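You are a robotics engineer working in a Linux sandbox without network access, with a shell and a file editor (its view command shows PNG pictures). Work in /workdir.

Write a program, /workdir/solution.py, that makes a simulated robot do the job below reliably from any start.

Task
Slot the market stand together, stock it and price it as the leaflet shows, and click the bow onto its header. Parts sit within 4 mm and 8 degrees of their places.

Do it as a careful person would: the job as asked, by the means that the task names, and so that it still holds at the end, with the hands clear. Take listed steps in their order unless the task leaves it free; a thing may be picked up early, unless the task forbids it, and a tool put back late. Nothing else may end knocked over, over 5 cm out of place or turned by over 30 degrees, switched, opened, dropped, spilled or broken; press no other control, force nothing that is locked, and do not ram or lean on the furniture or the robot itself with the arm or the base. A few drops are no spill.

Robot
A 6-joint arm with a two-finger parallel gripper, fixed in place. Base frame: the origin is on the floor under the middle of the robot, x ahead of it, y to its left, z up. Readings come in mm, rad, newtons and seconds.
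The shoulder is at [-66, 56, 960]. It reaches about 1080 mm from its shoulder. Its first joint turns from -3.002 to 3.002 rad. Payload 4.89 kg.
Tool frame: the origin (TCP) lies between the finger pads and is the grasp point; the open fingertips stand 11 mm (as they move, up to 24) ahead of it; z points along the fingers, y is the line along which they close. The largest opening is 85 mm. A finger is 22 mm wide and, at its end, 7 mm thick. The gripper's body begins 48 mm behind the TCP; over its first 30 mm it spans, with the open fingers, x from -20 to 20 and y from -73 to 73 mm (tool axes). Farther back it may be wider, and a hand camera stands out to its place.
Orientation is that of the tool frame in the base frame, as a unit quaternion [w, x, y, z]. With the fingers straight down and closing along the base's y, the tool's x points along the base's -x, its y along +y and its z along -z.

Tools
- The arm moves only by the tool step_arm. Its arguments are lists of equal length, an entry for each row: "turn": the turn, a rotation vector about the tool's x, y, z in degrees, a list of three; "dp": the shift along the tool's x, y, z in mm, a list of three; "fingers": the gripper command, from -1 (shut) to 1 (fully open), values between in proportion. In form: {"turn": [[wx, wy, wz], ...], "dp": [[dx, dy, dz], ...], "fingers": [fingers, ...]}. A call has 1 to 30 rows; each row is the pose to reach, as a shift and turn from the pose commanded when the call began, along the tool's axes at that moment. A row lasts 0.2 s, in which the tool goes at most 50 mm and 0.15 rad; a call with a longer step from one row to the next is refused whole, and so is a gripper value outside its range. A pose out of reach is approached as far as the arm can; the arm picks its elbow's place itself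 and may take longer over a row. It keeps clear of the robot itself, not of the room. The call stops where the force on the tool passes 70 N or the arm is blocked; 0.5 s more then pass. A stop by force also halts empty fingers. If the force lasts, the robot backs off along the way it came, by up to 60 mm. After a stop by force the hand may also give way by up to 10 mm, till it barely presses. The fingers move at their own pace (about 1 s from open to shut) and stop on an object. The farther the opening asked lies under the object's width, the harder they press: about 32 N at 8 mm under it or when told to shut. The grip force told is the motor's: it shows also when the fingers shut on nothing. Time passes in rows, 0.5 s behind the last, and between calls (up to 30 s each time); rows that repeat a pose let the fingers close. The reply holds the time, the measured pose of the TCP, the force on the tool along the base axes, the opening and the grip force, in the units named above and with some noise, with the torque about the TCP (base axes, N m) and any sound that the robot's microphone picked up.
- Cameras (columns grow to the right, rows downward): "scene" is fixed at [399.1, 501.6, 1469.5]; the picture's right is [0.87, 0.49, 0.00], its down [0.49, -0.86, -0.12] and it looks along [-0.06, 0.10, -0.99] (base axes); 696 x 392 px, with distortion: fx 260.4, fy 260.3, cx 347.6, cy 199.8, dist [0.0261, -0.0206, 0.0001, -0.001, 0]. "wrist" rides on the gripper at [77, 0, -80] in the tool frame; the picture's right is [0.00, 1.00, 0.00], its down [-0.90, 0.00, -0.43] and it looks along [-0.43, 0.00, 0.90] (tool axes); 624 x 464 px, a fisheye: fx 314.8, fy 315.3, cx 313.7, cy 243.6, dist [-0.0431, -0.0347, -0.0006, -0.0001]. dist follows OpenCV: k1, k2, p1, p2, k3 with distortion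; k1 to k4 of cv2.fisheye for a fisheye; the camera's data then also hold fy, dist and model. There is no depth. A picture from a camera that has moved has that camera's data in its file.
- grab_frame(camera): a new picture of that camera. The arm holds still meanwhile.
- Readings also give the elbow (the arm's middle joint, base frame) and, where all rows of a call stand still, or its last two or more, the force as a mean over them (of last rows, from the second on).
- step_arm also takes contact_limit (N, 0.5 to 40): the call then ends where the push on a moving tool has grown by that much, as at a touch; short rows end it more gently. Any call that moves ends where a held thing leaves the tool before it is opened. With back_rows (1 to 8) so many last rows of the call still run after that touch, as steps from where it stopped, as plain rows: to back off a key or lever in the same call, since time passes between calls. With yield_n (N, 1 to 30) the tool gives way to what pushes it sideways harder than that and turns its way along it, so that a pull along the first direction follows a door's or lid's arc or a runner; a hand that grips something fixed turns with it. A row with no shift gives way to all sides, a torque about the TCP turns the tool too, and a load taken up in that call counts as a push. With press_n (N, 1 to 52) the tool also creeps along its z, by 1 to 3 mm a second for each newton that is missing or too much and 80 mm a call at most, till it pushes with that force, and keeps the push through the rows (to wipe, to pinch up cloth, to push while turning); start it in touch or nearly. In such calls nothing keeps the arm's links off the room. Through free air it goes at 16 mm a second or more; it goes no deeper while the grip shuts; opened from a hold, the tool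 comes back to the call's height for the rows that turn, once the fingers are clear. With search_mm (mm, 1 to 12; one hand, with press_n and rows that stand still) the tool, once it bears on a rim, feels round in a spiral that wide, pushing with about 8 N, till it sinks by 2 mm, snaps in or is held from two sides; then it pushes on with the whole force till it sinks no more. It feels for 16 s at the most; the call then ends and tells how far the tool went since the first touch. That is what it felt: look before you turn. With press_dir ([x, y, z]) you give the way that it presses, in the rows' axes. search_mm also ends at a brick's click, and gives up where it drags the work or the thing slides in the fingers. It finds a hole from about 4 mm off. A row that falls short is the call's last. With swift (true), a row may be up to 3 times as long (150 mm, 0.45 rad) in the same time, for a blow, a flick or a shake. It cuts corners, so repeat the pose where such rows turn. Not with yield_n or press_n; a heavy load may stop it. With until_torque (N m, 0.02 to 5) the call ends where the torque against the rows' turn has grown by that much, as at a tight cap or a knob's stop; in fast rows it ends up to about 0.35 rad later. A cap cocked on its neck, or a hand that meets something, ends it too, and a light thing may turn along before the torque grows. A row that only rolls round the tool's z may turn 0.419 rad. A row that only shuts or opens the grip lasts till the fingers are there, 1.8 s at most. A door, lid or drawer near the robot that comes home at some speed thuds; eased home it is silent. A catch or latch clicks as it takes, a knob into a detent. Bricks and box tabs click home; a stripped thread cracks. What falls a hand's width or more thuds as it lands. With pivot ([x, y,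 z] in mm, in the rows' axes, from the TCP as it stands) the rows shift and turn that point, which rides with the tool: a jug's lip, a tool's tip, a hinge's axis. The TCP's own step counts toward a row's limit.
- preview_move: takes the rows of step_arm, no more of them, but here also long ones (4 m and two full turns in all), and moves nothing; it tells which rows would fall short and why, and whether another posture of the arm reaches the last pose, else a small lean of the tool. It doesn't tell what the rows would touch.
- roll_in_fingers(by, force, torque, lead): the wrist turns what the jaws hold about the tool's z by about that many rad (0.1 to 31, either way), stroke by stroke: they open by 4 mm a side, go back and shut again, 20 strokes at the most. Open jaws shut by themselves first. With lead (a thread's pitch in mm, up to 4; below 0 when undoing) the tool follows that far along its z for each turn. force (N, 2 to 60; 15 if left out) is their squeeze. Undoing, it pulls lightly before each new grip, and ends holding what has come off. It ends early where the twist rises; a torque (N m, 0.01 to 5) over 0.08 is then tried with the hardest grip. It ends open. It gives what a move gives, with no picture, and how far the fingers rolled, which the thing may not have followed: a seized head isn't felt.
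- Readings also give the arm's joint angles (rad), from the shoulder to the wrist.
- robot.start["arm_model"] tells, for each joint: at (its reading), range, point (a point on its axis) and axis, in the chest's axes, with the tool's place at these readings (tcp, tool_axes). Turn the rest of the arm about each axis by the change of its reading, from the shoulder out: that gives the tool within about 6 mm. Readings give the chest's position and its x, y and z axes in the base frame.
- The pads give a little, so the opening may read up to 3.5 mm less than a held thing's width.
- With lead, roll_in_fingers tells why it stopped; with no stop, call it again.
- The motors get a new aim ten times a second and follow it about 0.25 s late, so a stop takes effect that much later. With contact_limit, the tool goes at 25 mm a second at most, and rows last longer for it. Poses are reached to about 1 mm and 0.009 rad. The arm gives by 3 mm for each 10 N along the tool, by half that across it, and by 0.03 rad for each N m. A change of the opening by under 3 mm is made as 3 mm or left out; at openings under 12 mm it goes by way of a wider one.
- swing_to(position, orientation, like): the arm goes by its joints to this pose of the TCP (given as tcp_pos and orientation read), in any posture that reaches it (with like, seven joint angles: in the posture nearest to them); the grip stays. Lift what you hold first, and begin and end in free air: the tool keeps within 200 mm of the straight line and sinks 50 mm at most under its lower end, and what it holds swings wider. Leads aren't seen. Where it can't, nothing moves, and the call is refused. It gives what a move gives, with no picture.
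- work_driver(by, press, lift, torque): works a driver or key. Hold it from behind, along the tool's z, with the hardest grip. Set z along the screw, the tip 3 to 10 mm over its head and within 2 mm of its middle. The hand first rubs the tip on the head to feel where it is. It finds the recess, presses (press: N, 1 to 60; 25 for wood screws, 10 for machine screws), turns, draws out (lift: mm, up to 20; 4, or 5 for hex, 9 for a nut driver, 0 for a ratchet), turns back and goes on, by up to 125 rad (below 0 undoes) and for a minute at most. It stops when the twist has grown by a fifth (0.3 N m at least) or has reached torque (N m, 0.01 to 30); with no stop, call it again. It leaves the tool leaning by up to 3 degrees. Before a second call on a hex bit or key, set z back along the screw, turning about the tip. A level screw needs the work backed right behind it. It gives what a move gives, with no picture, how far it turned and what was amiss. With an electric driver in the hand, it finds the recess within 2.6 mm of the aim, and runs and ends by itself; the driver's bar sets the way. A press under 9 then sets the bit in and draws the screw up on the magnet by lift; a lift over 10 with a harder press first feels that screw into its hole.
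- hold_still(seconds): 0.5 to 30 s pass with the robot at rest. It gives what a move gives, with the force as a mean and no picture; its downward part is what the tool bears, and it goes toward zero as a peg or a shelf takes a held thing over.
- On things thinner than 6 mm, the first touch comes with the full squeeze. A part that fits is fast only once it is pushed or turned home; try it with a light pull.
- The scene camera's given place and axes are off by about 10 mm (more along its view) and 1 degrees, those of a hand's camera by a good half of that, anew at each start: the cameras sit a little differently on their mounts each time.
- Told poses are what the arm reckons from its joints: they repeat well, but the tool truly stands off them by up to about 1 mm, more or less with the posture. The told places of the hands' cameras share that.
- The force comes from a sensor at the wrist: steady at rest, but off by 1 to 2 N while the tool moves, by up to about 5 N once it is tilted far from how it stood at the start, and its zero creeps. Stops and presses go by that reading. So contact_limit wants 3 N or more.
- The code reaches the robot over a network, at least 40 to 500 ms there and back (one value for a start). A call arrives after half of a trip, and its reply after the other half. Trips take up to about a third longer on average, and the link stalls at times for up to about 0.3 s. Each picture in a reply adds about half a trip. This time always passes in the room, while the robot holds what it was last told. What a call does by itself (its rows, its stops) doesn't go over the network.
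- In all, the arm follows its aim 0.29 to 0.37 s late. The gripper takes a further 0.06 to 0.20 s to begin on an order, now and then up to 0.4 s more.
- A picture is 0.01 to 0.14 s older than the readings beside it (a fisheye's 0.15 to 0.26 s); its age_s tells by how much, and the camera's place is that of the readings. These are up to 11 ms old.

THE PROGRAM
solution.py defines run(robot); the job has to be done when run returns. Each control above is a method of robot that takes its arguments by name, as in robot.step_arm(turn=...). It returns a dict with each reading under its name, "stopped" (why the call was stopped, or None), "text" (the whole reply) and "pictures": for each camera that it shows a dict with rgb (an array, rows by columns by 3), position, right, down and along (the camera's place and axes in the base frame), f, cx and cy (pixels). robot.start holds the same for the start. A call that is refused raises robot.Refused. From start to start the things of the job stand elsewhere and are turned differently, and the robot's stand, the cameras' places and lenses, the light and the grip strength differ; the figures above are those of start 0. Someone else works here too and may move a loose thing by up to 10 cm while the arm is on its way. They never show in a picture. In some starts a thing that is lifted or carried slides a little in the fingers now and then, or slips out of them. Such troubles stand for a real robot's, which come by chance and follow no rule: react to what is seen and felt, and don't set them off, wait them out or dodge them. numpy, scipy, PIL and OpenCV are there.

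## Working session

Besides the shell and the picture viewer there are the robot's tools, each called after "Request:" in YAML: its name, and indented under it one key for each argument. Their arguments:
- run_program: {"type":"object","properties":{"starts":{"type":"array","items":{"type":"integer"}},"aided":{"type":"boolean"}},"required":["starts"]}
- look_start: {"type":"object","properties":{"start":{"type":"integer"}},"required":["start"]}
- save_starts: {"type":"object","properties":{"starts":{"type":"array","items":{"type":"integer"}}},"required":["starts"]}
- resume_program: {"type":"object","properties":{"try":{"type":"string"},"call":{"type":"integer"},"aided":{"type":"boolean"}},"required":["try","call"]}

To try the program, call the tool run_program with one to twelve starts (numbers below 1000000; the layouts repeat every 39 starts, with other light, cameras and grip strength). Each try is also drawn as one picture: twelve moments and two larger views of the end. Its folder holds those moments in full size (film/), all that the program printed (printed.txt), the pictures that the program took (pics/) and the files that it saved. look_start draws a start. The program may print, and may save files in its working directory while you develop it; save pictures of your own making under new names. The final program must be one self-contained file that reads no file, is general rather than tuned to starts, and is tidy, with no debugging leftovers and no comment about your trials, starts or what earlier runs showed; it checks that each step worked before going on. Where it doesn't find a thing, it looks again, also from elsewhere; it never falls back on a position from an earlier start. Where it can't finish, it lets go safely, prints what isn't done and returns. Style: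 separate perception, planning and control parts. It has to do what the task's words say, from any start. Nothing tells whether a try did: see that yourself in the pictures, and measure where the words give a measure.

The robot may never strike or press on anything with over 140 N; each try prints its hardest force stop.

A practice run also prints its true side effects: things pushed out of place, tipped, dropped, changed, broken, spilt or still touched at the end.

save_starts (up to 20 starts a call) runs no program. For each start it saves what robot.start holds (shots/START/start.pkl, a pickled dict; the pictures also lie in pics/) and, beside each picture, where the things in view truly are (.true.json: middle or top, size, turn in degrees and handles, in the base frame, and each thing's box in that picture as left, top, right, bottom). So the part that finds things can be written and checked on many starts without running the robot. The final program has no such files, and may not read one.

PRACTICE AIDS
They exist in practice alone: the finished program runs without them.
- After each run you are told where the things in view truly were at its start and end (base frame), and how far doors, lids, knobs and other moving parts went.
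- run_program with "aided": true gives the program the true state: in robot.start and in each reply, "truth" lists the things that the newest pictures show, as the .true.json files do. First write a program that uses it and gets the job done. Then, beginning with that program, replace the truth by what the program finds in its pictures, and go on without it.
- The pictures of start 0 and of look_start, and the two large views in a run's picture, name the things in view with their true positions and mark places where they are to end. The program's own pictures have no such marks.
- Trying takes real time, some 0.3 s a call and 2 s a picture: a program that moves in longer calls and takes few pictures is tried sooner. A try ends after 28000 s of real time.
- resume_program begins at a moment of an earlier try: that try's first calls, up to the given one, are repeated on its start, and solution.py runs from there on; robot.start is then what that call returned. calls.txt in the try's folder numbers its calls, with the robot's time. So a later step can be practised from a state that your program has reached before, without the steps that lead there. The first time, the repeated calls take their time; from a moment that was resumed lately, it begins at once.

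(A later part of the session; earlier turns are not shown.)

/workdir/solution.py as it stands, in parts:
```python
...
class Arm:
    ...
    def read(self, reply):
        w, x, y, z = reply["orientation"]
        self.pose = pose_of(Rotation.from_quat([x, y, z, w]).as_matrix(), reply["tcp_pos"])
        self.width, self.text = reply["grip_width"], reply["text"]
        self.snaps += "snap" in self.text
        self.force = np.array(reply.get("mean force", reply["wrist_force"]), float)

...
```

Request:
run_program:
  starts: [7025,7066,7106,7146,7186,7233,7275,7316,7356,7402,7443,7484]

```text
start 7025: the program ran to its end; ended at 1183 s after 878 calls; force stops 0; side effects: none; picture: runs/060_start7025/film.png
truly, at the start (base frame, mm): plywood stand base middle [365.0, 700.0, 769.0], turned -45.0 degrees; stepped side middle [493.0, 549.0, 884.0], turned -40.0 degrees; stepped side middle [520.0, 526.0, 884.0], turned -40.0 degrees; pink header board middle [701.0, 596.0, 799.0], turned -40.0 degrees; teal name strip middle [682.0, 574.0, 781.0], turned -40.0 degrees; white stand shelf middle [65.0, 861.0, 783.0], turned -46.0 degrees; pink bath fizzer middle [578.0, 418.0, 790.0], turned -40.0 degrees; blue bath fizzer middle [626.0, 378.0, 790.0], turned -40.0 degrees; yellow bath fizzer middle [531.0, 458.0, 790.0], turned -40.0 degrees; yellow price card middle [535.0, 382.0, 792.0], turned -40.0 degrees; white stand shelf middle [126.0, 921.0, 783.0], turned -46.0 degrees; green votive candle middle [668.0, 428.0, 793.0], turned -40.0 degrees; orange votive candle middle [574.0, 509.0, 793.0], turned -40.0 degrees; purple votive candle middle [621.0, 468.0, 793.0], turned -40.0 degrees; green price card middle [578.0, 345.0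, 792.0], turned -40.0 degrees; white stand shelf middle [187.0, 980.0, 783.0], turned -46.0 degrees
truly, at the end (base frame, mm): plywood stand base middle [365.0, 700.0, 769.0], turned -45.0 degrees; stepped side middle [444.0, 621.0, 883.0], turned -45.0 degrees; stepped side middle [284.0, 778.0, 883.0], turned -45.0 degrees; pink header board middle [437.0, 774.0, 992.0], turned -45.0 degrees; teal name strip middle [291.0, 625.0, 794.0], turned -44.0 degrees; white stand shelf middle [320.0, 654.0, 815.0], turned -44.0 degrees; pink bath fizzer middle [264.0, 709.0, 835.0], turned 16.0 degrees; blue bath fizzer middle [302.0, 673.0, 835.0], turned 76.0 degrees; yellow bath fizzer middle [339.0, 635.0, 835.0], turned 16.0 degrees; yellow price card middle [370.0, 594.0, 836.0], turned -44.0 degrees; white stand shelf middle [363.0, 698.0, 850.0], turned -45.0 degrees; green votive candle middle [308.0, 753.0, 872.0], turned -43.0 degrees; orange votive candle middle [344.0, 715.0, 872.0], turned -44.0 degrees; purple votive candle middle [382.0, 679.0, 872.0], turned -46.0 degrees; green price card middle [413.0, 638.0, 871.0], turned -44.0 degrees; white stand shelf middle [407.0, 742.0, 885.0], turned -45.0 degrees
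calls 878 pics 123 cpu 64 time 1183.2

start 7066: the program ran to its end; ended at 1404 s after 958 calls; force stops 0; side effects: none; picture: runs/060_start7066/film.png
truly, at the start (base frame, mm): plywood stand base middle [314.0, 671.0, 769.0], turned -43.0 degrees; stepped side middle [441.0, 517.0, 884.0], turned -42.0 degrees; stepped side middle [467.0, 492.0, 884.0], turned -42.0 degrees; pink header board middle [650.0, 556.0, 799.0], turned -42.0 degrees; teal name strip middle [630.0, 535.0, 781.0], turned -42.0 degrees; white stand shelf middle [25.0, 838.0, 783.0], turned -43.0 degrees; pink bath fizzer middle [521.0, 383.0, 790.0], turned -42.0 degrees; blue bath fizzer middle [567.0, 341.0, 790.0], turned -42.0 degrees; yellow bath fizzer middle [475.0, 424.0, 790.0], turned -42.0 degrees; yellow price card middle [476.0, 348.0, 792.0], turned -42.0 degrees; white stand shelf middle [82.0, 900.0, 783.0], turned -43.0 degrees; green votive candle middle [612.0, 390.0, 793.0], turned -42.0 degrees; orange votive candle middle [520.0, 473.0, 793.0], turned -42.0 degrees; purple votive candle middle [566.0, 431.0, 793.0], turned -42.0 degrees; green price card middle [518.0, 310.0, 792.0], turned -42.0 degrees; white stand shelf middle [140.0, 963.0, 783.0], turned -43.0 degrees
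truly, at the end (base frame, mm): plywood stand base middle [314.0, 671.0, 769.0], turned -43.0 degrees; stepped side middle [232.0, 748.0, 883.0], turned -43.0 degrees; stepped side middle [396.0, 595.0, 883.0], turned -43.0 degrees; pink header board middle [385.0, 748.0, 992.0], turned -43.0 degrees; teal name strip middle [244.0, 595.0, 794.0], turned -43.0 degrees; white stand shelf middle [270.0, 625.0, 815.0], turned -43.0 degrees; pink bath fizzer middle [213.0, 678.0, 835.0], turned 17.0 degrees; blue bath fizzer middle [251.0, 643.0, 835.0], turned -133.0 degrees; yellow bath fizzer middle [290.0, 607.0, 835.0], turned 17.0 degrees; yellow price card middle [323.0, 567.0, 836.0], turned -43.0 degrees; white stand shelf middle [312.0, 670.0, 850.0], turned -43.0 degrees; green votive candle middle [255.0, 723.0, 872.0], turned -43.0 degrees; orange votive candle middle [292.0, 688.0, 872.0], turned -43.0 degrees; purple votive candle middle [331.0, 652.0, 872.0], turned -46.0 degrees; green price card middle [364.0, 611.0, 871.0], turned -43.0 degrees; white stand shelf middle [354.0, 716.0, 885.0], turned -43.0 degrees
calls 958 pics 130 cpu 62 time 1403.8

start 7106: the program ran to its end; ended at 1656 s after 1049 calls; force stops 0; side effects: none; picture: runs/060_start7106/film.png
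truly, at the start (base frame, mm): plywood stand base middle [465.0, 653.0, 769.0], turned -43.0 degrees; stepped side middle [601.0, 532.0, 884.0], turned -46.0 degrees; stepped side middle [626.0, 506.0, 884.0], turned -46.0 degrees; pink header board middle [812.0, 558.0, 799.0], turned -46.0 degrees; teal name strip middle [791.0, 538.0, 781.0], turned -46.0 degrees; white stand shelf middle [183.0, 819.0, 783.0], turned -48.0 degrees; pink bath fizzer middle [673.0, 393.0, 790.0], turned -46.0 degrees; blue bath fizzer middle [716.0, 348.0, 790.0], turned -46.0 degrees; yellow bath fizzer middle [630.0, 437.0, 790.0], turned -46.0 degrees; yellow price card middle [626.0, 361.0, 792.0], turned -46.0 degrees; white stand shelf middle [245.0, 877.0, 783.0], turned -48.0 degrees; green votive candle middle [763.0, 394.0, 793.0], turned -46.0 degrees; orange votive candle middle [677.0, 483.0, 793.0], turned -46.0 degrees; purple votive candle middle [720.0, 439.0, 793.0], turned -46.0 degrees; green price card middle [665.0, 320.0, 792.0], turned -46.0 degrees; white stand shelf middle [308.0, 934.0, 783.0], turned -48.0 degrees
truly, at the end (base frame, mm): plywood stand base middle [440.0, 626.0, 769.0], turned -43.0 degrees; stepped side middle [522.0, 550.0, 883.0], turned -43.0 degrees; stepped side middle [358.0, 702.0, 883.0], turned -43.0 degrees; pink header board middle [510.0, 702.0, 992.0], turned -43.0 degrees; teal name strip middle [369.0, 550.0, 794.0], turned -43.0 degrees; white stand shelf middle [396.0, 580.0, 815.0], turned -43.0 degrees; pink bath fizzer middle [339.0, 633.0, 835.0], turned 18.0 degrees; blue bath fizzer middle [377.0, 598.0, 835.0], turned -133.0 degrees; yellow bath fizzer middle [416.0, 561.0, 835.0], turned 22.0 degrees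; yellow price card middle [449.0, 521.0, 836.0], turned -43.0 degrees; white stand shelf middle [439.0, 625.0, 850.0], turned -43.0 degrees; green votive candle middle [381.0, 677.0, 872.0], turned -41.0 degrees; orange votive candle middle [420.0, 642.0, 872.0], turned -43.0 degrees; purple votive candle middle [458.0, 607.0, 872.0], turned -43.0 degrees; green price card middle [491.0, 567.0, 871.0], turned -42.0 degrees; white stand shelf middle [481.0, 670.0, 885.0], turned -43.0 degrees
calls 1049 pics 145 cpu 80 time 1655.3

start 7146: the program ran to its end; ended at 1242 s after 892 calls; force stops 0; side effects: none; picture: runs/060_start7146/film.png
truly, at the start (base frame, mm): plywood stand base middle [290.0, 683.0, 769.0], turned -46.0 degrees; stepped side middle [420.0, 554.0, 884.0], turned -42.0 degrees; stepped side middle [446.0, 530.0, 884.0], turned -42.0 degrees; pink header board middle [629.0, 595.0, 799.0], turned -42.0 degrees; teal name strip middle [609.0, 573.0, 781.0], turned -42.0 degrees; white stand shelf middle [23.0, 844.0, 783.0], turned -43.0 degrees; pink bath fizzer middle [501.0, 420.0, 790.0], turned -42.0 degrees; blue bath fizzer middle [547.0, 379.0, 790.0], turned -42.0 degrees; yellow bath fizzer middle [455.0, 462.0, 790.0], turned -42.0 degrees; yellow price card middle [456.0, 386.0, 792.0], turned -42.0 degrees; white stand shelf middle [42.0, 919.0, 783.0], turned -43.0 degrees; green votive candle middle [591.0, 428.0, 793.0], turned -42.0 degrees; orange votive candle middle [499.0, 511.0, 793.0], turned -42.0 degrees; purple votive candle middle [545.0, 469.0, 793.0], turned -42.0 degrees; green price card middle [499.0, 347.0, 792.0], turned -42.0 degrees; white stand shelf middle [140.0, 968.0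, 783.0], turned -43.0 degrees
truly, at the end (base frame, mm): plywood stand base middle [290.0, 683.0, 769.0], turned -46.0 degrees; stepped side middle [367.0, 602.0, 883.0], turned -46.0 degrees; stepped side middle [211.0, 763.0, 883.0], turned -46.0 degrees; pink header board middle [364.0, 755.0, 992.0], turned -46.0 degrees; teal name strip middle [215.0, 610.0, 794.0], turned -46.0 degrees; white stand shelf middle [288.0, 682.0, 850.0], turned -46.0 degrees; pink bath fizzer middle [190.0, 695.0, 835.0], turned 14.0 degrees; blue bath fizzer middle [226.0, 657.0, 835.0], turned -47.0 degrees; yellow bath fizzer middle [263.0, 620.0, 835.0], turned 43.0 degrees; yellow price card middle [293.0, 577.0, 836.0], turned -46.0 degrees; white stand shelf middle [332.0, 724.0, 885.0], turned -46.0 degrees; green votive candle middle [233.0, 737.0, 872.0], turned -46.0 degrees; orange votive candle middle [270.0, 699.0, 872.0], turned -48.0 degrees; purple votive candle middle [306.0, 663.0, 872.0], turned -49.0 degrees; green price card middle [338.0, 620.0, 871.0], turned -46.0 degrees; white stand shelf middle [244.0, 639.0, 815.0], turned -46.0 degrees
calls 892 pics 126 cpu 91 time 1242.1

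start 7186: the program ran to its end; ended at 1426 s after 993 calls; force stops 0; side effects: none; picture: runs/060_start7186/film.png
truly, at the start (base frame, mm): plywood stand base middle [492.0, 622.0, 769.0], turned -47.0 degrees; stepped side middle [628.0, 498.0, 884.0], turned -45.0 degrees; stepped side middle [654.0, 473.0, 884.0], turned -45.0 degrees; pink header board middle [839.0, 528.0, 799.0], turned -45.0 degrees; teal name strip middle [819.0, 508.0, 781.0], turned -45.0 degrees; white stand shelf middle [190.0, 808.0, 783.0], turned -40.0 degrees; pink bath fizzer middle [703.0, 361.0, 790.0], turned -45.0 degrees; blue bath fizzer middle [747.0, 317.0, 790.0], turned -45.0 degrees; yellow bath fizzer middle [659.0, 404.0, 790.0], turned -45.0 degrees; yellow price card middle [656.0, 328.0, 792.0], turned -45.0 degrees; white stand shelf middle [245.0, 873.0, 783.0], turned -40.0 degrees; green votive candle middle [793.0, 363.0, 793.0], turned -45.0 degrees; orange votive candle middle [706.0, 451.0, 793.0], turned -45.0 degrees; purple votive candle middle [754.0, 414.0, 793.0], turned 54.0 degrees; green price card middle [697.0, 288.0, 792.0], turned -45.0 degrees; white stand shelf middle [300.0, 938.0, 783.0], turned -40.0 degrees
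truly, at the end (base frame, mm): plywood stand base middle [481.0, 612.0, 769.0], turned -47.0 degrees; stepped side middle [557.0, 530.0, 883.0], turned -47.0 degrees; stepped side middle [403.0, 692.0, 883.0], turned -46.0 degrees; pink header board middle [556.0, 682.0, 992.0], turned -47.0 degrees; teal name strip middle [404.0, 539.0, 794.0], turned -46.0 degrees; white stand shelf middle [434.0, 566.0, 815.0], turned -47.0 degrees; pink bath fizzer middle [380.0, 623.0, 835.0], turned 15.0 degrees; blue bath fizzer middle [416.0, 585.0, 835.0], turned 14.0 degrees; yellow bath fizzer middle [452.0, 547.0, 835.0], turned 13.0 degrees; yellow price card middle [481.0, 503.0, 836.0], turned -47.0 degrees; white stand shelf middle [479.0, 609.0, 850.0], turned -46.0 degrees; green votive candle middle [425.0, 665.0, 872.0], turned -46.0 degrees; orange votive candle middle [461.0, 627.0, 872.0], turned -48.0 degrees; purple votive candle middle [497.0, 591.0, 872.0], turned 52.0 degrees; green price card middle [527.0, 547.0, 871.0], turned -46.0 degrees; white stand shelf middle [523.0, 652.0, 885.0], turned -47.0 degrees
calls 993 pics 146 cpu 77 time 1425.6

start 7233: the program ran to its end; ended at 1333 s after 959 calls; force stops 0; side effects: none; picture: runs/060_start7233/film.png
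truly, at the start (base frame, mm): plywood stand base middle [433.0, 627.0, 769.0], turned -45.0 degrees; stepped side middle [560.0, 502.0, 884.0], turned -45.0 degrees; stepped side middle [585.0, 476.0, 884.0], turned -45.0 degrees; pink header board middle [771.0, 532.0, 799.0], turned -45.0 degrees; teal name strip middle [751.0, 512.0, 781.0], turned -45.0 degrees; white stand shelf middle [157.0, 787.0, 783.0], turned -45.0 degrees; pink bath fizzer middle [635.0, 364.0, 790.0], turned -45.0 degrees; blue bath fizzer middle [679.0, 321.0, 790.0], turned -45.0 degrees; yellow bath fizzer middle [591.0, 408.0, 790.0], turned -45.0 degrees; yellow price card middle [588.0, 332.0, 792.0], turned -45.0 degrees; white stand shelf middle [217.0, 847.0, 783.0], turned -45.0 degrees; green votive candle middle [725.0, 367.0, 793.0], turned -45.0 degrees; orange votive candle middle [637.0, 455.0, 793.0], turned -45.0 degrees; purple votive candle middle [681.0, 411.0, 793.0], turned -45.0 degrees; green price card middle [629.0, 292.0, 792.0], turned -45.0 degrees; white stand shelf middle [278.0, 907.0, 783.0], turned -45.0 degrees
truly, at the end (base frame, mm): plywood stand base middle [433.0, 627.0, 769.0], turned -45.0 degrees; stepped side middle [512.0, 547.0, 883.0], turned -45.0 degrees; stepped side middle [352.0, 705.0, 883.0], turned -45.0 degrees; pink header board middle [505.0, 700.0, 992.0], turned -45.0 degrees; teal name strip middle [359.0, 552.0, 794.0], turned -44.0 degrees; white stand shelf middle [388.0, 581.0, 815.0], turned -44.0 degrees; pink bath fizzer middle [331.0, 636.0, 835.0], turned 16.0 degrees; blue bath fizzer middle [368.0, 600.0, 835.0], turned -132.0 degrees; yellow bath fizzer middle [406.0, 563.0, 835.0], turned 15.0 degrees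; yellow price card middle [438.0, 521.0, 836.0], turned -45.0 degrees; white stand shelf middle [430.0, 625.0, 850.0], turned -45.0 degrees; green votive candle middle [374.0, 679.0, 872.0], turned -43.0 degrees; orange votive candle middle [412.0, 643.0, 872.0], turned -45.0 degrees; purple votive candle middle [448.0, 606.0, 872.0], turned -44.0 degrees; green price card middle [480.0, 564.0, 871.0], turned -44.0 degrees; white stand shelf middle [474.0, 669.0, 885.0], turned -44.0 degrees
calls 959 pics 134 cpu 74 time 1332.7

start 7275: the program ran to its end; ended at 1151 s after 850 calls; force stops 0; side effects: none; picture: runs/060_start7275/film.png
truly, at the start (base frame, mm): plywood stand base middle [425.0, 569.0, 769.0], turned -44.0 degrees; stepped side middle [554.0, 421.0, 884.0], turned -44.0 degrees; stepped side middle [580.0, 395.0, 884.0], turned -44.0 degrees; pink header board middle [765.0, 453.0, 799.0], turned -44.0 degrees; teal name strip middle [744.0, 432.0, 781.0], turned -44.0 degrees; white stand shelf middle [158.0, 716.0, 783.0], turned -45.0 degrees; pink bath fizzer middle [630.0, 284.0, 790.0], turned -44.0 degrees; blue bath fizzer middle [674.0, 240.0, 790.0], turned -44.0 degrees; yellow bath fizzer middle [586.0, 327.0, 790.0], turned -44.0 degrees; yellow price card middle [584.0, 251.0, 792.0], turned -44.0 degrees; white stand shelf middle [218.0, 776.0, 783.0], turned -45.0 degrees; green votive candle middle [720.0, 287.0, 793.0], turned -44.0 degrees; orange votive candle middle [632.0, 374.0, 793.0], turned -44.0 degrees; purple votive candle middle [676.0, 331.0, 793.0], turned -44.0 degrees; green price card middle [624.0, 211.0, 792.0], turned -44.0 degrees; white stand shelf middle [278.0, 837.0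, 783.0], turned -45.0 degrees
truly, at the end (base frame, mm): plywood stand base middle [425.0, 569.0, 769.0], turned -44.0 degrees; stepped side middle [505.0, 491.0, 883.0], turned -44.0 degrees; stepped side middle [345.0, 647.0, 883.0], turned -44.0 degrees; pink header board middle [498.0, 643.0, 992.0], turned -44.0 degrees; teal name strip middle [352.0, 495.0, 794.0], turned -44.0 degrees; white stand shelf middle [381.0, 524.0, 815.0], turned -44.0 degrees; pink bath fizzer middle [326.0, 579.0, 835.0], turned 16.0 degrees; blue bath fizzer middle [363.0, 543.0, 835.0], turned 16.0 degrees; yellow bath fizzer middle [400.0, 506.0, 835.0], turned 15.0 degrees; yellow price card middle [432.0, 464.0, 836.0], turned -44.0 degrees; white stand shelf middle [424.0, 569.0, 850.0], turned -44.0 degrees; green votive candle middle [368.0, 622.0, 872.0], turned -43.0 degrees; orange votive candle middle [405.0, 587.0, 872.0], turned -44.0 degrees; purple votive candle middle [443.0, 550.0, 872.0], turned -45.0 degrees; green price card middle [475.0, 509.0, 871.0], turned -44.0 degrees; white stand shelf middle [467.0, 612.0, 885.0], turned -44.0 degrees
calls 850 pics 118 cpu 62 time 1151.1

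start 7316: the program ran to its end; ended at 1897 s after 1389 calls; force stops 0; side effects: none; picture: runs/060_start7316/film.png
truly, at the start (base frame, mm): plywood stand base middle [457.0, 656.0, 769.0], turned -41.0 degrees; stepped side middle [593.0, 534.0, 884.0], turned -45.0 degrees; stepped side middle [618.0, 508.0, 884.0], turned -45.0 degrees; pink header board middle [804.0, 564.0, 799.0], turned -45.0 degrees; teal name strip middle [783.0, 543.0, 781.0], turned -45.0 degrees; white stand shelf middle [161.0, 853.0, 783.0], turned -45.0 degrees; pink bath fizzer middle [668.0, 396.0, 790.0], turned -45.0 degrees; blue bath fizzer middle [711.0, 352.0, 790.0], turned -45.0 degrees; yellow bath fizzer middle [624.0, 440.0, 790.0], turned -45.0 degrees; yellow price card middle [621.0, 364.0, 792.0], turned -45.0 degrees; white stand shelf middle [222.0, 912.0, 783.0], turned -45.0 degrees; green votive candle middle [758.0, 399.0, 793.0], turned -45.0 degrees; orange votive candle middle [670.0, 486.0, 793.0], turned -45.0 degrees; purple votive candle middle [714.0, 443.0, 793.0], turned -45.0 degrees; green price card middle [661.0, 323.0, 792.0], turned -45.0 degrees; white stand shelf middle [282.0, 972.0, 783.0], turned -45.0 degrees
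truly, at the end (base frame, mm): plywood stand base middle [447.0, 644.0, 769.0], turned -42.0 degrees; stepped side middle [530.0, 569.0, 883.0], turned -42.0 degrees; stepped side middle [363.0, 718.0, 883.0], turned -41.0 degrees; pink header board middle [515.0, 721.0, 992.0], turned -42.0 degrees; teal name strip middle [377.0, 566.0, 794.0], turned -42.0 degrees; white stand shelf middle [404.0, 595.0, 815.0], turned -42.0 degrees; pink bath fizzer middle [345.0, 648.0, 835.0], turned -69.0 degrees; blue bath fizzer middle [384.0, 612.0, 835.0], turned -173.0 degrees; yellow bath fizzer middle [423.0, 577.0, 835.0], turned 19.0 degrees; yellow price card middle [456.0, 537.0, 836.0], turned -42.0 degrees; white stand shelf middle [446.0, 643.0, 850.0], turned -42.0 degrees; green votive candle middle [388.0, 695.0, 872.0], turned -39.0 degrees; orange votive candle middle [427.0, 659.0, 872.0], turned -44.0 degrees; purple votive candle middle [465.0, 625.0, 872.0], turned -41.0 degrees; green price card middle [498.0, 584.0, 871.0], turned -42.0 degrees; white stand shelf middle [486.0, 688.0, 885.0], turned -42.0 degrees
calls 1389 pics 240 cpu 157 time 1896.9

start 7356: the program ran to its end; ended at 1370 s after 918 calls; force stops 0; side effects: none; picture: runs/060_start7356/film.png
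truly, at the start (base frame, mm): plywood stand base middle [295.0, 686.0, 769.0], turned -39.0 degrees; stepped side middle [434.0, 557.0, 884.0], turned -45.0 degrees; stepped side middle [459.0, 532.0, 884.0], turned -45.0 degrees; pink header board middle [645.0, 587.0, 799.0], turned -45.0 degrees; teal name strip middle [624.0, 566.0, 781.0], turned -45.0 degrees; white stand shelf middle [16.0, 858.0, 783.0], turned -45.0 degrees; pink bath fizzer middle [508.0, 419.0, 790.0], turned -45.0 degrees; blue bath fizzer middle [552.0, 376.0, 790.0], turned -45.0 degrees; yellow bath fizzer middle [464.0, 463.0, 790.0], turned -45.0 degrees; yellow price card middle [462.0, 387.0, 792.0], turned -45.0 degrees; white stand shelf middle [76.0, 918.0, 783.0], turned -45.0 degrees; green votive candle middle [599.0, 422.0, 793.0], turned -45.0 degrees; orange votive candle middle [511.0, 510.0, 793.0], turned -45.0 degrees; purple votive candle middle [555.0, 466.0, 793.0], turned -45.0 degrees; green price card middle [502.0, 347.0, 792.0], turned -45.0 degrees; white stand shelf middle [136.0, 978.0, 783.0], turned -45.0 degrees
truly, at the end (base frame, mm): plywood stand base middle [295.0, 686.0, 769.0], turned -39.0 degrees; stepped side middle [208.0, 756.0, 883.0], turned -38.0 degrees; stepped side middle [383.0, 616.0, 883.0], turned -38.0 degrees; pink header board middle [361.0, 767.0, 992.0], turned -39.0 degrees; teal name strip middle [231.0, 604.0, 794.0], turned -39.0 degrees; white stand shelf middle [256.0, 637.0, 815.0], turned -39.0 degrees; pink bath fizzer middle [194.0, 685.0, 835.0], turned 22.0 degrees; blue bath fizzer middle [236.0, 653.0, 835.0], turned 22.0 degrees; yellow bath fizzer middle [277.0, 621.0, 835.0], turned -8.0 degrees;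 yellow price card middle [313.0, 582.0, 836.0], turned -39.0 degrees; white stand shelf middle [294.0, 685.0, 850.0], turned -38.0 degrees; green votive candle middle [233.0, 732.0, 872.0], turned -37.0 degrees; orange votive candle middle [274.0, 700.0, 872.0], turned -38.0 degrees; purple votive candle middle [315.0, 668.0, 872.0], turned -37.0 degrees; green price card middle [351.0, 631.0, 871.0], turned -38.0 degrees; white stand shelf middle [333.0, 734.0, 885.0], turned -38.0 degrees
calls 918 pics 125 cpu 69 time 1369.8

start 7402: the program ran to its end; ended at 1983 s after 1201 calls; force stops 0; side effects: none; picture: runs/060_start7402/film.png
truly, at the start (base frame, mm): plywood stand base middle [510.0, 676.0, 769.0], turned -46.0 degrees; stepped side middle [638.0, 559.0, 884.0], turned -45.0 degrees; stepped side middle [663.0, 533.0, 884.0], turned -45.0 degrees; pink header board middle [849.0, 590.0, 799.0], turned -45.0 degrees; teal name strip middle [828.0, 569.0, 781.0], turned -45.0 degrees; white stand shelf middle [203.0, 842.0, 783.0], turned 134.0 degrees; pink bath fizzer middle [713.0, 422.0, 790.0], turned -45.0 degrees; blue bath fizzer middle [757.0, 378.0, 790.0], turned -45.0 degrees; yellow bath fizzer middle [669.0, 465.0, 790.0], turned -45.0 degrees; yellow price card middle [667.0, 389.0, 792.0], turned -45.0 degrees; white stand shelf middle [297.0, 891.0, 783.0], turned -46.0 degrees; green votive candle middle [803.0, 425.0, 793.0], turned -45.0 degrees; orange votive candle middle [715.0, 512.0, 793.0], turned -45.0 degrees; purple votive candle middle [759.0, 468.0, 793.0], turned -45.0 degrees; green price card middle [707.0, 349.0, 792.0], turned -45.0 degrees; white stand shelf middle [358.0, 950.0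, 783.0], turned -46.0 degrees
truly, at the end (base frame, mm): plywood stand base middle [482.0, 648.0, 769.0], turned -47.0 degrees; stepped side middle [559.0, 567.0, 883.0], turned -47.0 degrees; stepped side middle [404.0, 729.0, 883.0], turned -47.0 degrees; pink header board middle [557.0, 720.0, 992.0], turned -47.0 degrees; teal name strip middle [406.0, 577.0, 794.0], turned -47.0 degrees; white stand shelf middle [435.0, 604.0, 815.0], turned -46.0 degrees; pink bath fizzer middle [381.0, 661.0, 835.0], turned 14.0 degrees; blue bath fizzer middle [418.0, 623.0, 835.0], turned 13.0 degrees; yellow bath fizzer middle [453.0, 585.0, 835.0], turned 13.0 degrees; yellow price card middle [484.0, 543.0, 836.0], turned -46.0 degrees; white stand shelf middle [480.0, 647.0, 850.0], turned -47.0 degrees; green votive candle middle [426.0, 704.0, 872.0], turned -46.0 degrees; orange votive candle middle [462.0, 667.0, 872.0], turned -47.0 degrees; purple votive candle middle [498.0, 627.0, 872.0], turned -47.0 degrees; green price card middle [528.0, 584.0, 871.0], turned -46.0 degrees; white stand shelf middle [526.0, 690.0, 885.0], turned -46.0 degrees
calls 1201 pics 188 cpu 125 time 1981.8

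start 7443: the program ran to its end; ended at 1248 s after 903 calls; force stops 0; side effects: none; picture: runs/060_start7443/film.png
truly, at the start (base frame, mm): plywood stand base middle [464.0, 670.0, 769.0], turned -48.0 degrees; stepped side middle [593.0, 534.0, 884.0], turned -45.0 degrees; stepped side middle [618.0, 508.0, 884.0], turned -45.0 degrees; pink header board middle [804.0, 564.0, 799.0], turned -45.0 degrees; teal name strip middle [783.0, 543.0, 781.0], turned -45.0 degrees; white stand shelf middle [193.0, 822.0, 783.0], turned -45.0 degrees; pink bath fizzer middle [668.0, 396.0, 790.0], turned -45.0 degrees; blue bath fizzer middle [711.0, 352.0, 790.0], turned -45.0 degrees; yellow bath fizzer middle [609.0, 445.0, 790.0], turned -45.0 degrees; yellow price card middle [621.0, 364.0, 792.0], turned -45.0 degrees; white stand shelf middle [253.0, 882.0, 783.0], turned -45.0 degrees; green votive candle middle [758.0, 399.0, 793.0], turned -45.0 degrees; orange votive candle middle [670.0, 486.0, 793.0], turned -45.0 degrees; purple votive candle middle [714.0, 443.0, 793.0], turned -45.0 degrees; green price card middle [661.0, 323.0, 792.0], turned -45.0 degrees; white stand shelf middle [313.0, 943.0, 783.0], turned -45.0 degrees
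truly, at the end (base frame, mm): plywood stand base middle [438.0, 646.0, 769.0], turned -48.0 degrees; stepped side middle [513.0, 563.0, 883.0], turned -48.0 degrees; stepped side middle [362.0, 728.0, 883.0], turned -48.0 degrees; pink header board middle [514.0, 715.0, 992.0], turned -48.0 degrees; teal name strip middle [361.0, 575.0, 794.0], turned -48.0 degrees; white stand shelf middle [390.0, 602.0, 815.0], turned -47.0 degrees; pink bath fizzer middle [337.0, 659.0, 835.0], turned 13.0 degrees; blue bath fizzer middle [373.0, 622.0, 835.0], turned 12.0 degrees; yellow bath fizzer middle [408.0, 583.0, 835.0], turned 15.0 degrees; yellow price card middle [438.0, 540.0, 836.0], turned -48.0 degrees; white stand shelf middle [436.0, 645.0, 850.0], turned -47.0 degrees; green votive candle middle [384.0, 702.0, 872.0], turned -46.0 degrees; orange votive candle middle [418.0, 663.0, 872.0], turned -48.0 degrees; purple votive candle middle [453.0, 626.0, 872.0], turned -47.0 degrees; green price card middle [484.0, 582.0, 871.0], turned -48.0 degrees; white stand shelf middle [483.0, 686.0, 885.0], turned -47.0 degrees
calls 903 pics 127 cpu 64 time 1248.1

start 7484: the program ran to its end; ended at 1338 s after 909 calls; force stops 0; side effects: none; picture: runs/060_start7484/film.png
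truly, at the start (base frame, mm): plywood stand base middle [440.0, 631.0, 769.0], turned -46.0 degrees; stepped side middle [558.0, 473.0, 884.0], turned -43.0 degrees; stepped side middle [584.0, 448.0, 884.0], turned -43.0 degrees; pink header board middle [768.0, 509.0, 799.0], turned -43.0 degrees; teal name strip middle [748.0, 488.0, 781.0], turned -43.0 degrees; white stand shelf middle [143.0, 739.0, 783.0], turned -42.0 degrees; pink bath fizzer middle [637.0, 338.0, 790.0], turned -43.0 degrees; blue bath fizzer middle [682.0, 295.0, 790.0], turned -43.0 degrees; yellow bath fizzer middle [592.0, 380.0, 790.0], turned -43.0 degrees; yellow price card middle [591.0, 304.0, 792.0], turned -43.0 degrees; white stand shelf middle [215.0, 832.0, 783.0], turned -48.0 degrees; green votive candle middle [727.0, 343.0, 793.0], turned -43.0 degrees; orange votive candle middle [637.0, 428.0, 793.0], turned -43.0 degrees; purple votive candle middle [682.0, 386.0, 793.0], turned -43.0 degrees; green price card middle [633.0, 265.0, 792.0], turned -43.0 degrees; white stand shelf middle [278.0, 889.0, 783.0], turned -48.0 degrees
truly, at the end (base frame, mm): plywood stand base middle [440.0, 630.0, 769.0], turned -46.0 degrees; stepped side middle [518.0, 550.0, 883.0], turned -46.0 degrees; stepped side middle [362.0, 711.0, 883.0], turned -46.0 degrees; pink header board middle [515.0, 703.0, 992.0], turned -46.0 degrees; teal name strip middle [365.0, 558.0, 794.0], turned -46.0 degrees; white stand shelf middle [439.0, 630.0, 850.0], turned -46.0 degrees; pink bath fizzer middle [341.0, 643.0, 835.0], turned 17.0 degrees; blue bath fizzer middle [377.0, 606.0, 835.0], turned 74.0 degrees; yellow bath fizzer middle [414.0, 568.0, 835.0], turned 15.0 degrees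; yellow price card middle [444.0, 525.0, 836.0], turned -46.0 degrees; white stand shelf middle [395.0, 587.0, 815.0], turned -46.0 degrees; green votive candle middle [384.0, 685.0, 872.0], turned -45.0 degrees; orange votive candle middle [420.0, 648.0, 872.0], turned -45.0 degrees; purple votive candle middle [456.0, 611.0, 872.0], turned -46.0 degrees; green price card middle [489.0, 568.0, 871.0], turned -46.0 degrees; white stand shelf middle [483.0, 673.0, 885.0], turned -46.0 degrees
calls 909 pics 128 cpu 66 time 1337.7
```

```bash
cd /workdir; cp -r src src_bak_060; cat dev/ends.py; python dev/ends.py 060; MAX=10 W=190 python dev/sum.py $(ls runs | grep ^060) | sed 's/ R:.*//' | grep -v "^   call\|PULL\|^front shelf c0\|^middle shelf c0\|^tray c"
```

```text
import sys,glob,cv2,numpy as np,os
# the last wrist picture (front view of the finished stand) of each run
import pickle
ims=[]; n=int(os.environ.get('C',6))
for r in sorted(sum([glob.glob('/workdir/runs/%s*'%a) for a in sys.argv[1:]],[])):
    L=open(r+'/log.txt').read().split('\n'); i=max(i for i,l in enumerate(L) if l.startswith('final')); k=[int(l.split()[1]) for l in L[i:] if l.startswith('   pic')][2]
    im=pickle.load(open(r+'/p%03d.pkl'%k,'rb'))['pictures']['wrist']['rgb'][::-1,::-1,::-1][70:440,150:474].copy()
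    im=cv2.resize(im,None,fx=.8,fy=.8,interpolation=cv2.INTER_AREA); cv2.putText(im,r.split('start')[-1],(5,18),0,.6,(255,0,0),2); ims.append(im)
while len(ims)%n and len(ims)>n: ims.append(0*ims[0])
cv2.imwrite('/workdir/view/m.png',np.vstack([np.hstack(ims[i:i+n]) for i in range(0,len(ims),n)]))
== 060_start7025
   SET astray green lotion 0.19241013311960628
green candle c0.3 [-1 2 24] 0 54.0 [15 2 -8] g39.6 H0.81(2,-3,-2) |4.1 f4.1
yellow card c0.6 [0 0 33] 0 16.0 [0 -0 103] g2.0 |0.3 f0.3 M0.80 0.8 [-0.3 4.2 -0.2] [3.4 0. 0.3]
blue card c0.6 [0 0 33] 0 16.0 [0 -0 -79] g2.0 |0.3 f0.3 M0.65 0.83 [0.4 -3.2 -0.1] [-0.4 -0.1 -0.4]
bow c0.2 [0 -2 29] 0 85 [10 -3 15] g66.4 H0.64(1,1,-2) H0.77(0,-0,2) snap |2.4
== 060_start7066
back shelf c3.8 [-3 0 2] 9 73.1 [6 19 -73] g57.1 H0.29(-0,2,-0) |3.9 f1.9
purple candle c0.3 [-1 2 24] 0 54.0 [14 6 -24] g39.6
   SET it met something on the way
purple candle c0.7 [0 0 24] 0 54.0 [0 -0 -24] g40.0 H0.55(4,-2,-6) |4.9 f4.9
pink lotion c0.1 [0 0 27] 0 54.0 [0 -0 -32] g40.0 |7.6 w7.4 w7.3 f7.3 |6.7 w6.6 w6.6 f6.6 |6.7 w6.5 w6.6 f6.5 |6.5 w6.3 w6.4 f6.4 |6.0 w6.0 w6.2 f6.2
yellow card c0.6 [0 0 33] 0 16.0 [0 -0 -77] g2.0 |0.7 f0.7 M0.84 0.79 [-0.1 2.9 -0.2] [-0.1 0. 0.2]
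blue card c0.6 [0 0 33] 0 16.0 [0 -0 -79] g2.0 |0.5 f0.5 M0.71 0.88 [0. 1.5 0.1] [4.3 0. 0.6]
bow c0.1 [0 0 29] 0 85 [0 -0 16] g65.3 H0.61(0,1,-1) H0.64(0,1,-1) |2.7 snap f1.0
== 060_start7106
blue lotion c0.0 [0 0 27] 0 54.0 [0 -0 -27] g40.0 H0.48(1,4,-7) |13.2 w10.2 w10.4 |13.7 w12.1 w12.0 |13.7 w7.3 w7.4 f7.2 |14.7 w12.7 w12.9 |13.4 w13.2 w13.4 |11.3 w11.3 w11.7 |6.5 w6.3 w6.4 
bow c0.1 [0 -1 29] 0 85 [5 -1 7] g65.7 H0.62(0,0,-1)
   DROP bow [153.7 10.4 150.6] [0.1 0.6 146.7]
   SET it slipped out of the fingers
bow c9.2 [0 4 38] 0.0 85 [5 1 -14] g66.0 H0.58(1,2,-3) H0.75(-0,0,-1)
== 060_start7146
blue fizzer c1.6 [0 0 13] 0 54.0 [0 -0 67]
   SET astray purple candle 0.0
   SET things have been moved
green card c0.6 [0 0 33] 0 16.0 [0 -0 -73] g2.0 |0.3 f0.3 M0.74 0.85 [0.2 -1. -0.1] [5.4 -0. 0. ] M0.65 0.86 [0.3 -0.8 0.2] [6. -0.1 -0.2]
   SET it does not sit right
bow c0.2 [0 0 29] 0 85 [0 -0 20] g65.5 H0.67(1,1,-2) H0.64(1,0,-1) |2.5 snap f0.9
== 060_start7186
back shelf c2.9 [17 0 2] 6 72.0 [2 20 -84] g57.1 |14.7 w9.0 w9.1 f5.2 |6.5 w5.2 w4.2 f0.8
   SET astray orange candle 0.09957366966442088
bow c5.5 [0 -9 38] 0.0 85 [0 -0 30] g66.1 H0.59(-1,-1,0) H0.56(0,0,-1)
   SET it does not sit right
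bow c1.7 [0 -7 32] 0.0 85 [50 -6 7] g66.4 H0.71(-1,1,0) H0.68(0,-1,1) |1.7 snap f0.4
== 060_start7233
blue card c0.5 [0 0 33] 0 16.0 [0 -0 94] g1.9 |0.3 f0.3 M0.60 0.8 [-0.1 -0.5 0.1] [-8.9 -0. 0.1] M0.59 0.84 [-0.1 -0.1 -0. ] [-7.5 -0.1 0. ]
   SET it does not sit right
header c1.4 [-1 0 36] 3 25.2 [1 5 98] g6.0 H0.83(-0,5,-0) |-3.9
   SET there is nothing under it
header c0.7 [-1 0 36] 0 20.0 [1 5 -81] g6.0 H0.79(0,3,-1) |-2.7 f-3.7
bow c0.1 [0 -1 29] 0 85 [5 -1 9]
== 060_start7275
green lotion c0.1 [0 0 27] 0 54.0 [0 -0 65] g39.6 |1.4 f1.5 M0.55 0.63 [-0.9 2.2 0.9] [2.2 -0.5 0. ]
bow c0.1 [0 0 29] 0 85 [-0 0 6] g65.9 H0.65(0,0,-0) H0.67(0,0,0) |3.8 snap f2.0
== 060_start7316
left side c0.0 [0 -3 64] 0 20.0 [0 -0 -2]
   SET astray blue lotion 0.19511754042526086
   SET things have been moved
name strip c8.9 [1 0 18] 6 12 [-1 -5 98] g6.0
   DROP name strip [320.4 130.6 68.6] [5.5 -0.7 -3.5]
   SET it slipped out of the fingers
== 060_start7356
name strip c8.8 [1 0 18] 6 12 [-2 -5 -72] g5.9 |20.6 w16.3 w9.4 |2.5 f2.3
yellow card c0.6 [0 0 33] 0 16.0 [0 -0 -80] g2.1 |0.4 f0.4 M0.82 0.82 [-0.1 4.1 -0.2] [3. -0. 0.2]
bow c2.3 [0 -7 33] 0.0 85 [53 -13 14] g65.1 H0.54(0,-0,-0) H0.59(-0,1,-0) |12.9 |12.9 H0.69(-0,0,-1) |13.1 |12.9 |13.1 H0.76(-0,0,-0) |12.8 |3.9 snap f0.7
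== 060_start7402
bow c10.9 [0 -4 29] 0.0 85 [2 -4 64]
   DROP bow [466. -125.5 29.3] [21.6 115.9 135.2]
   SET it slipped out of the fingers
bow c23.0 [0 -4 30] 0.0 85 [9 -18 64] g60.4 H0.53(-1,-0,-2) H0.67(-2,5,3)
== 060_start7443
middle shelf c3.5 [17 0 2] 9 73.1 [4 20 -79] g57.2 H0.28(-0,3,-0) |1.6 f-5.3
bow c1.9 [0 -4 30] 0.0 85 [29 -6 12] g65.9 H0.62(1,0,0) H0.71(-0,0,-1) snap |1.3
== 060_start7484
pink lotion c0.1 [0 0 27] 0 54.0 [0 -0 -38] g40.0
   SET it has slid down to its cap
bow c0.1 [0 -1 29] 0 85 [5 -1 10]
```

View /workdir/view/m.png

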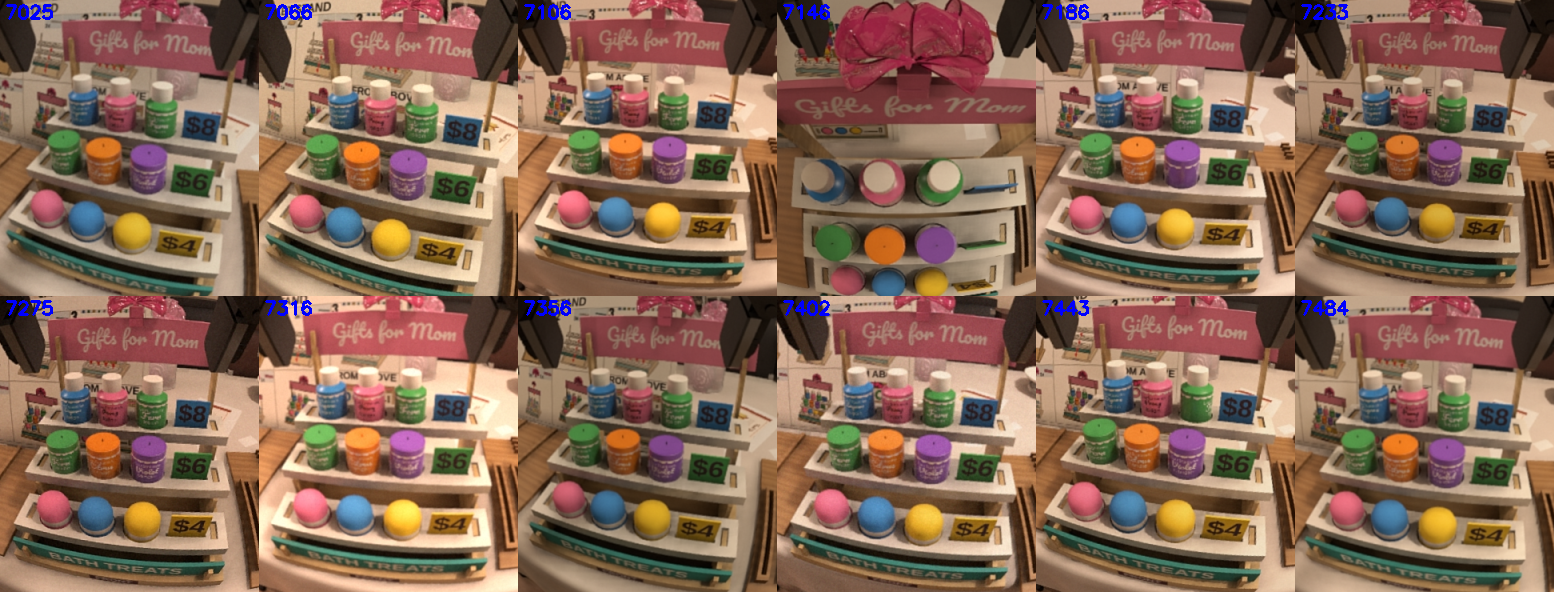

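```bash
cd /workdir && cat dev/final.sh && bash dev/final.sh; wc -l solution.py; python3 -c "import ast;ast.parse(open('solution.py').read());print('ok')"; grep -n "open(\|pickle\|truth\|DEV\|import " solution.py | head -30
```

```text
#!/bin/bash
# clean build: sources without the development lines
cd /workdir; cat src/p[1-9].py | grep -v '#DEV' | python -c "
import sys; open('solution.py','w').write(sys.stdin.read().rstrip()+'\n')"
python -c "import ast;ast.parse(open('/workdir/solution.py').read())"
2075 solution.py
ok
7:import collections
8:import contextlib
9:import functools
10:import itertools
11:import math
13:import cv2
14:import numpy as np
15:from scipy import ndimage
16:from scipy.spatial.transform import Rotation
```

```bash
cd /workdir && diff -r src src_bak_060 && echo same; wc -l src/*.py
```

```text
same
    87 src/p1.py
   276 src/p2.py
   675 src/p3.py
   383 src/p4.py
    65 src/p5.py
   621 src/p6.py
  2107 total
```

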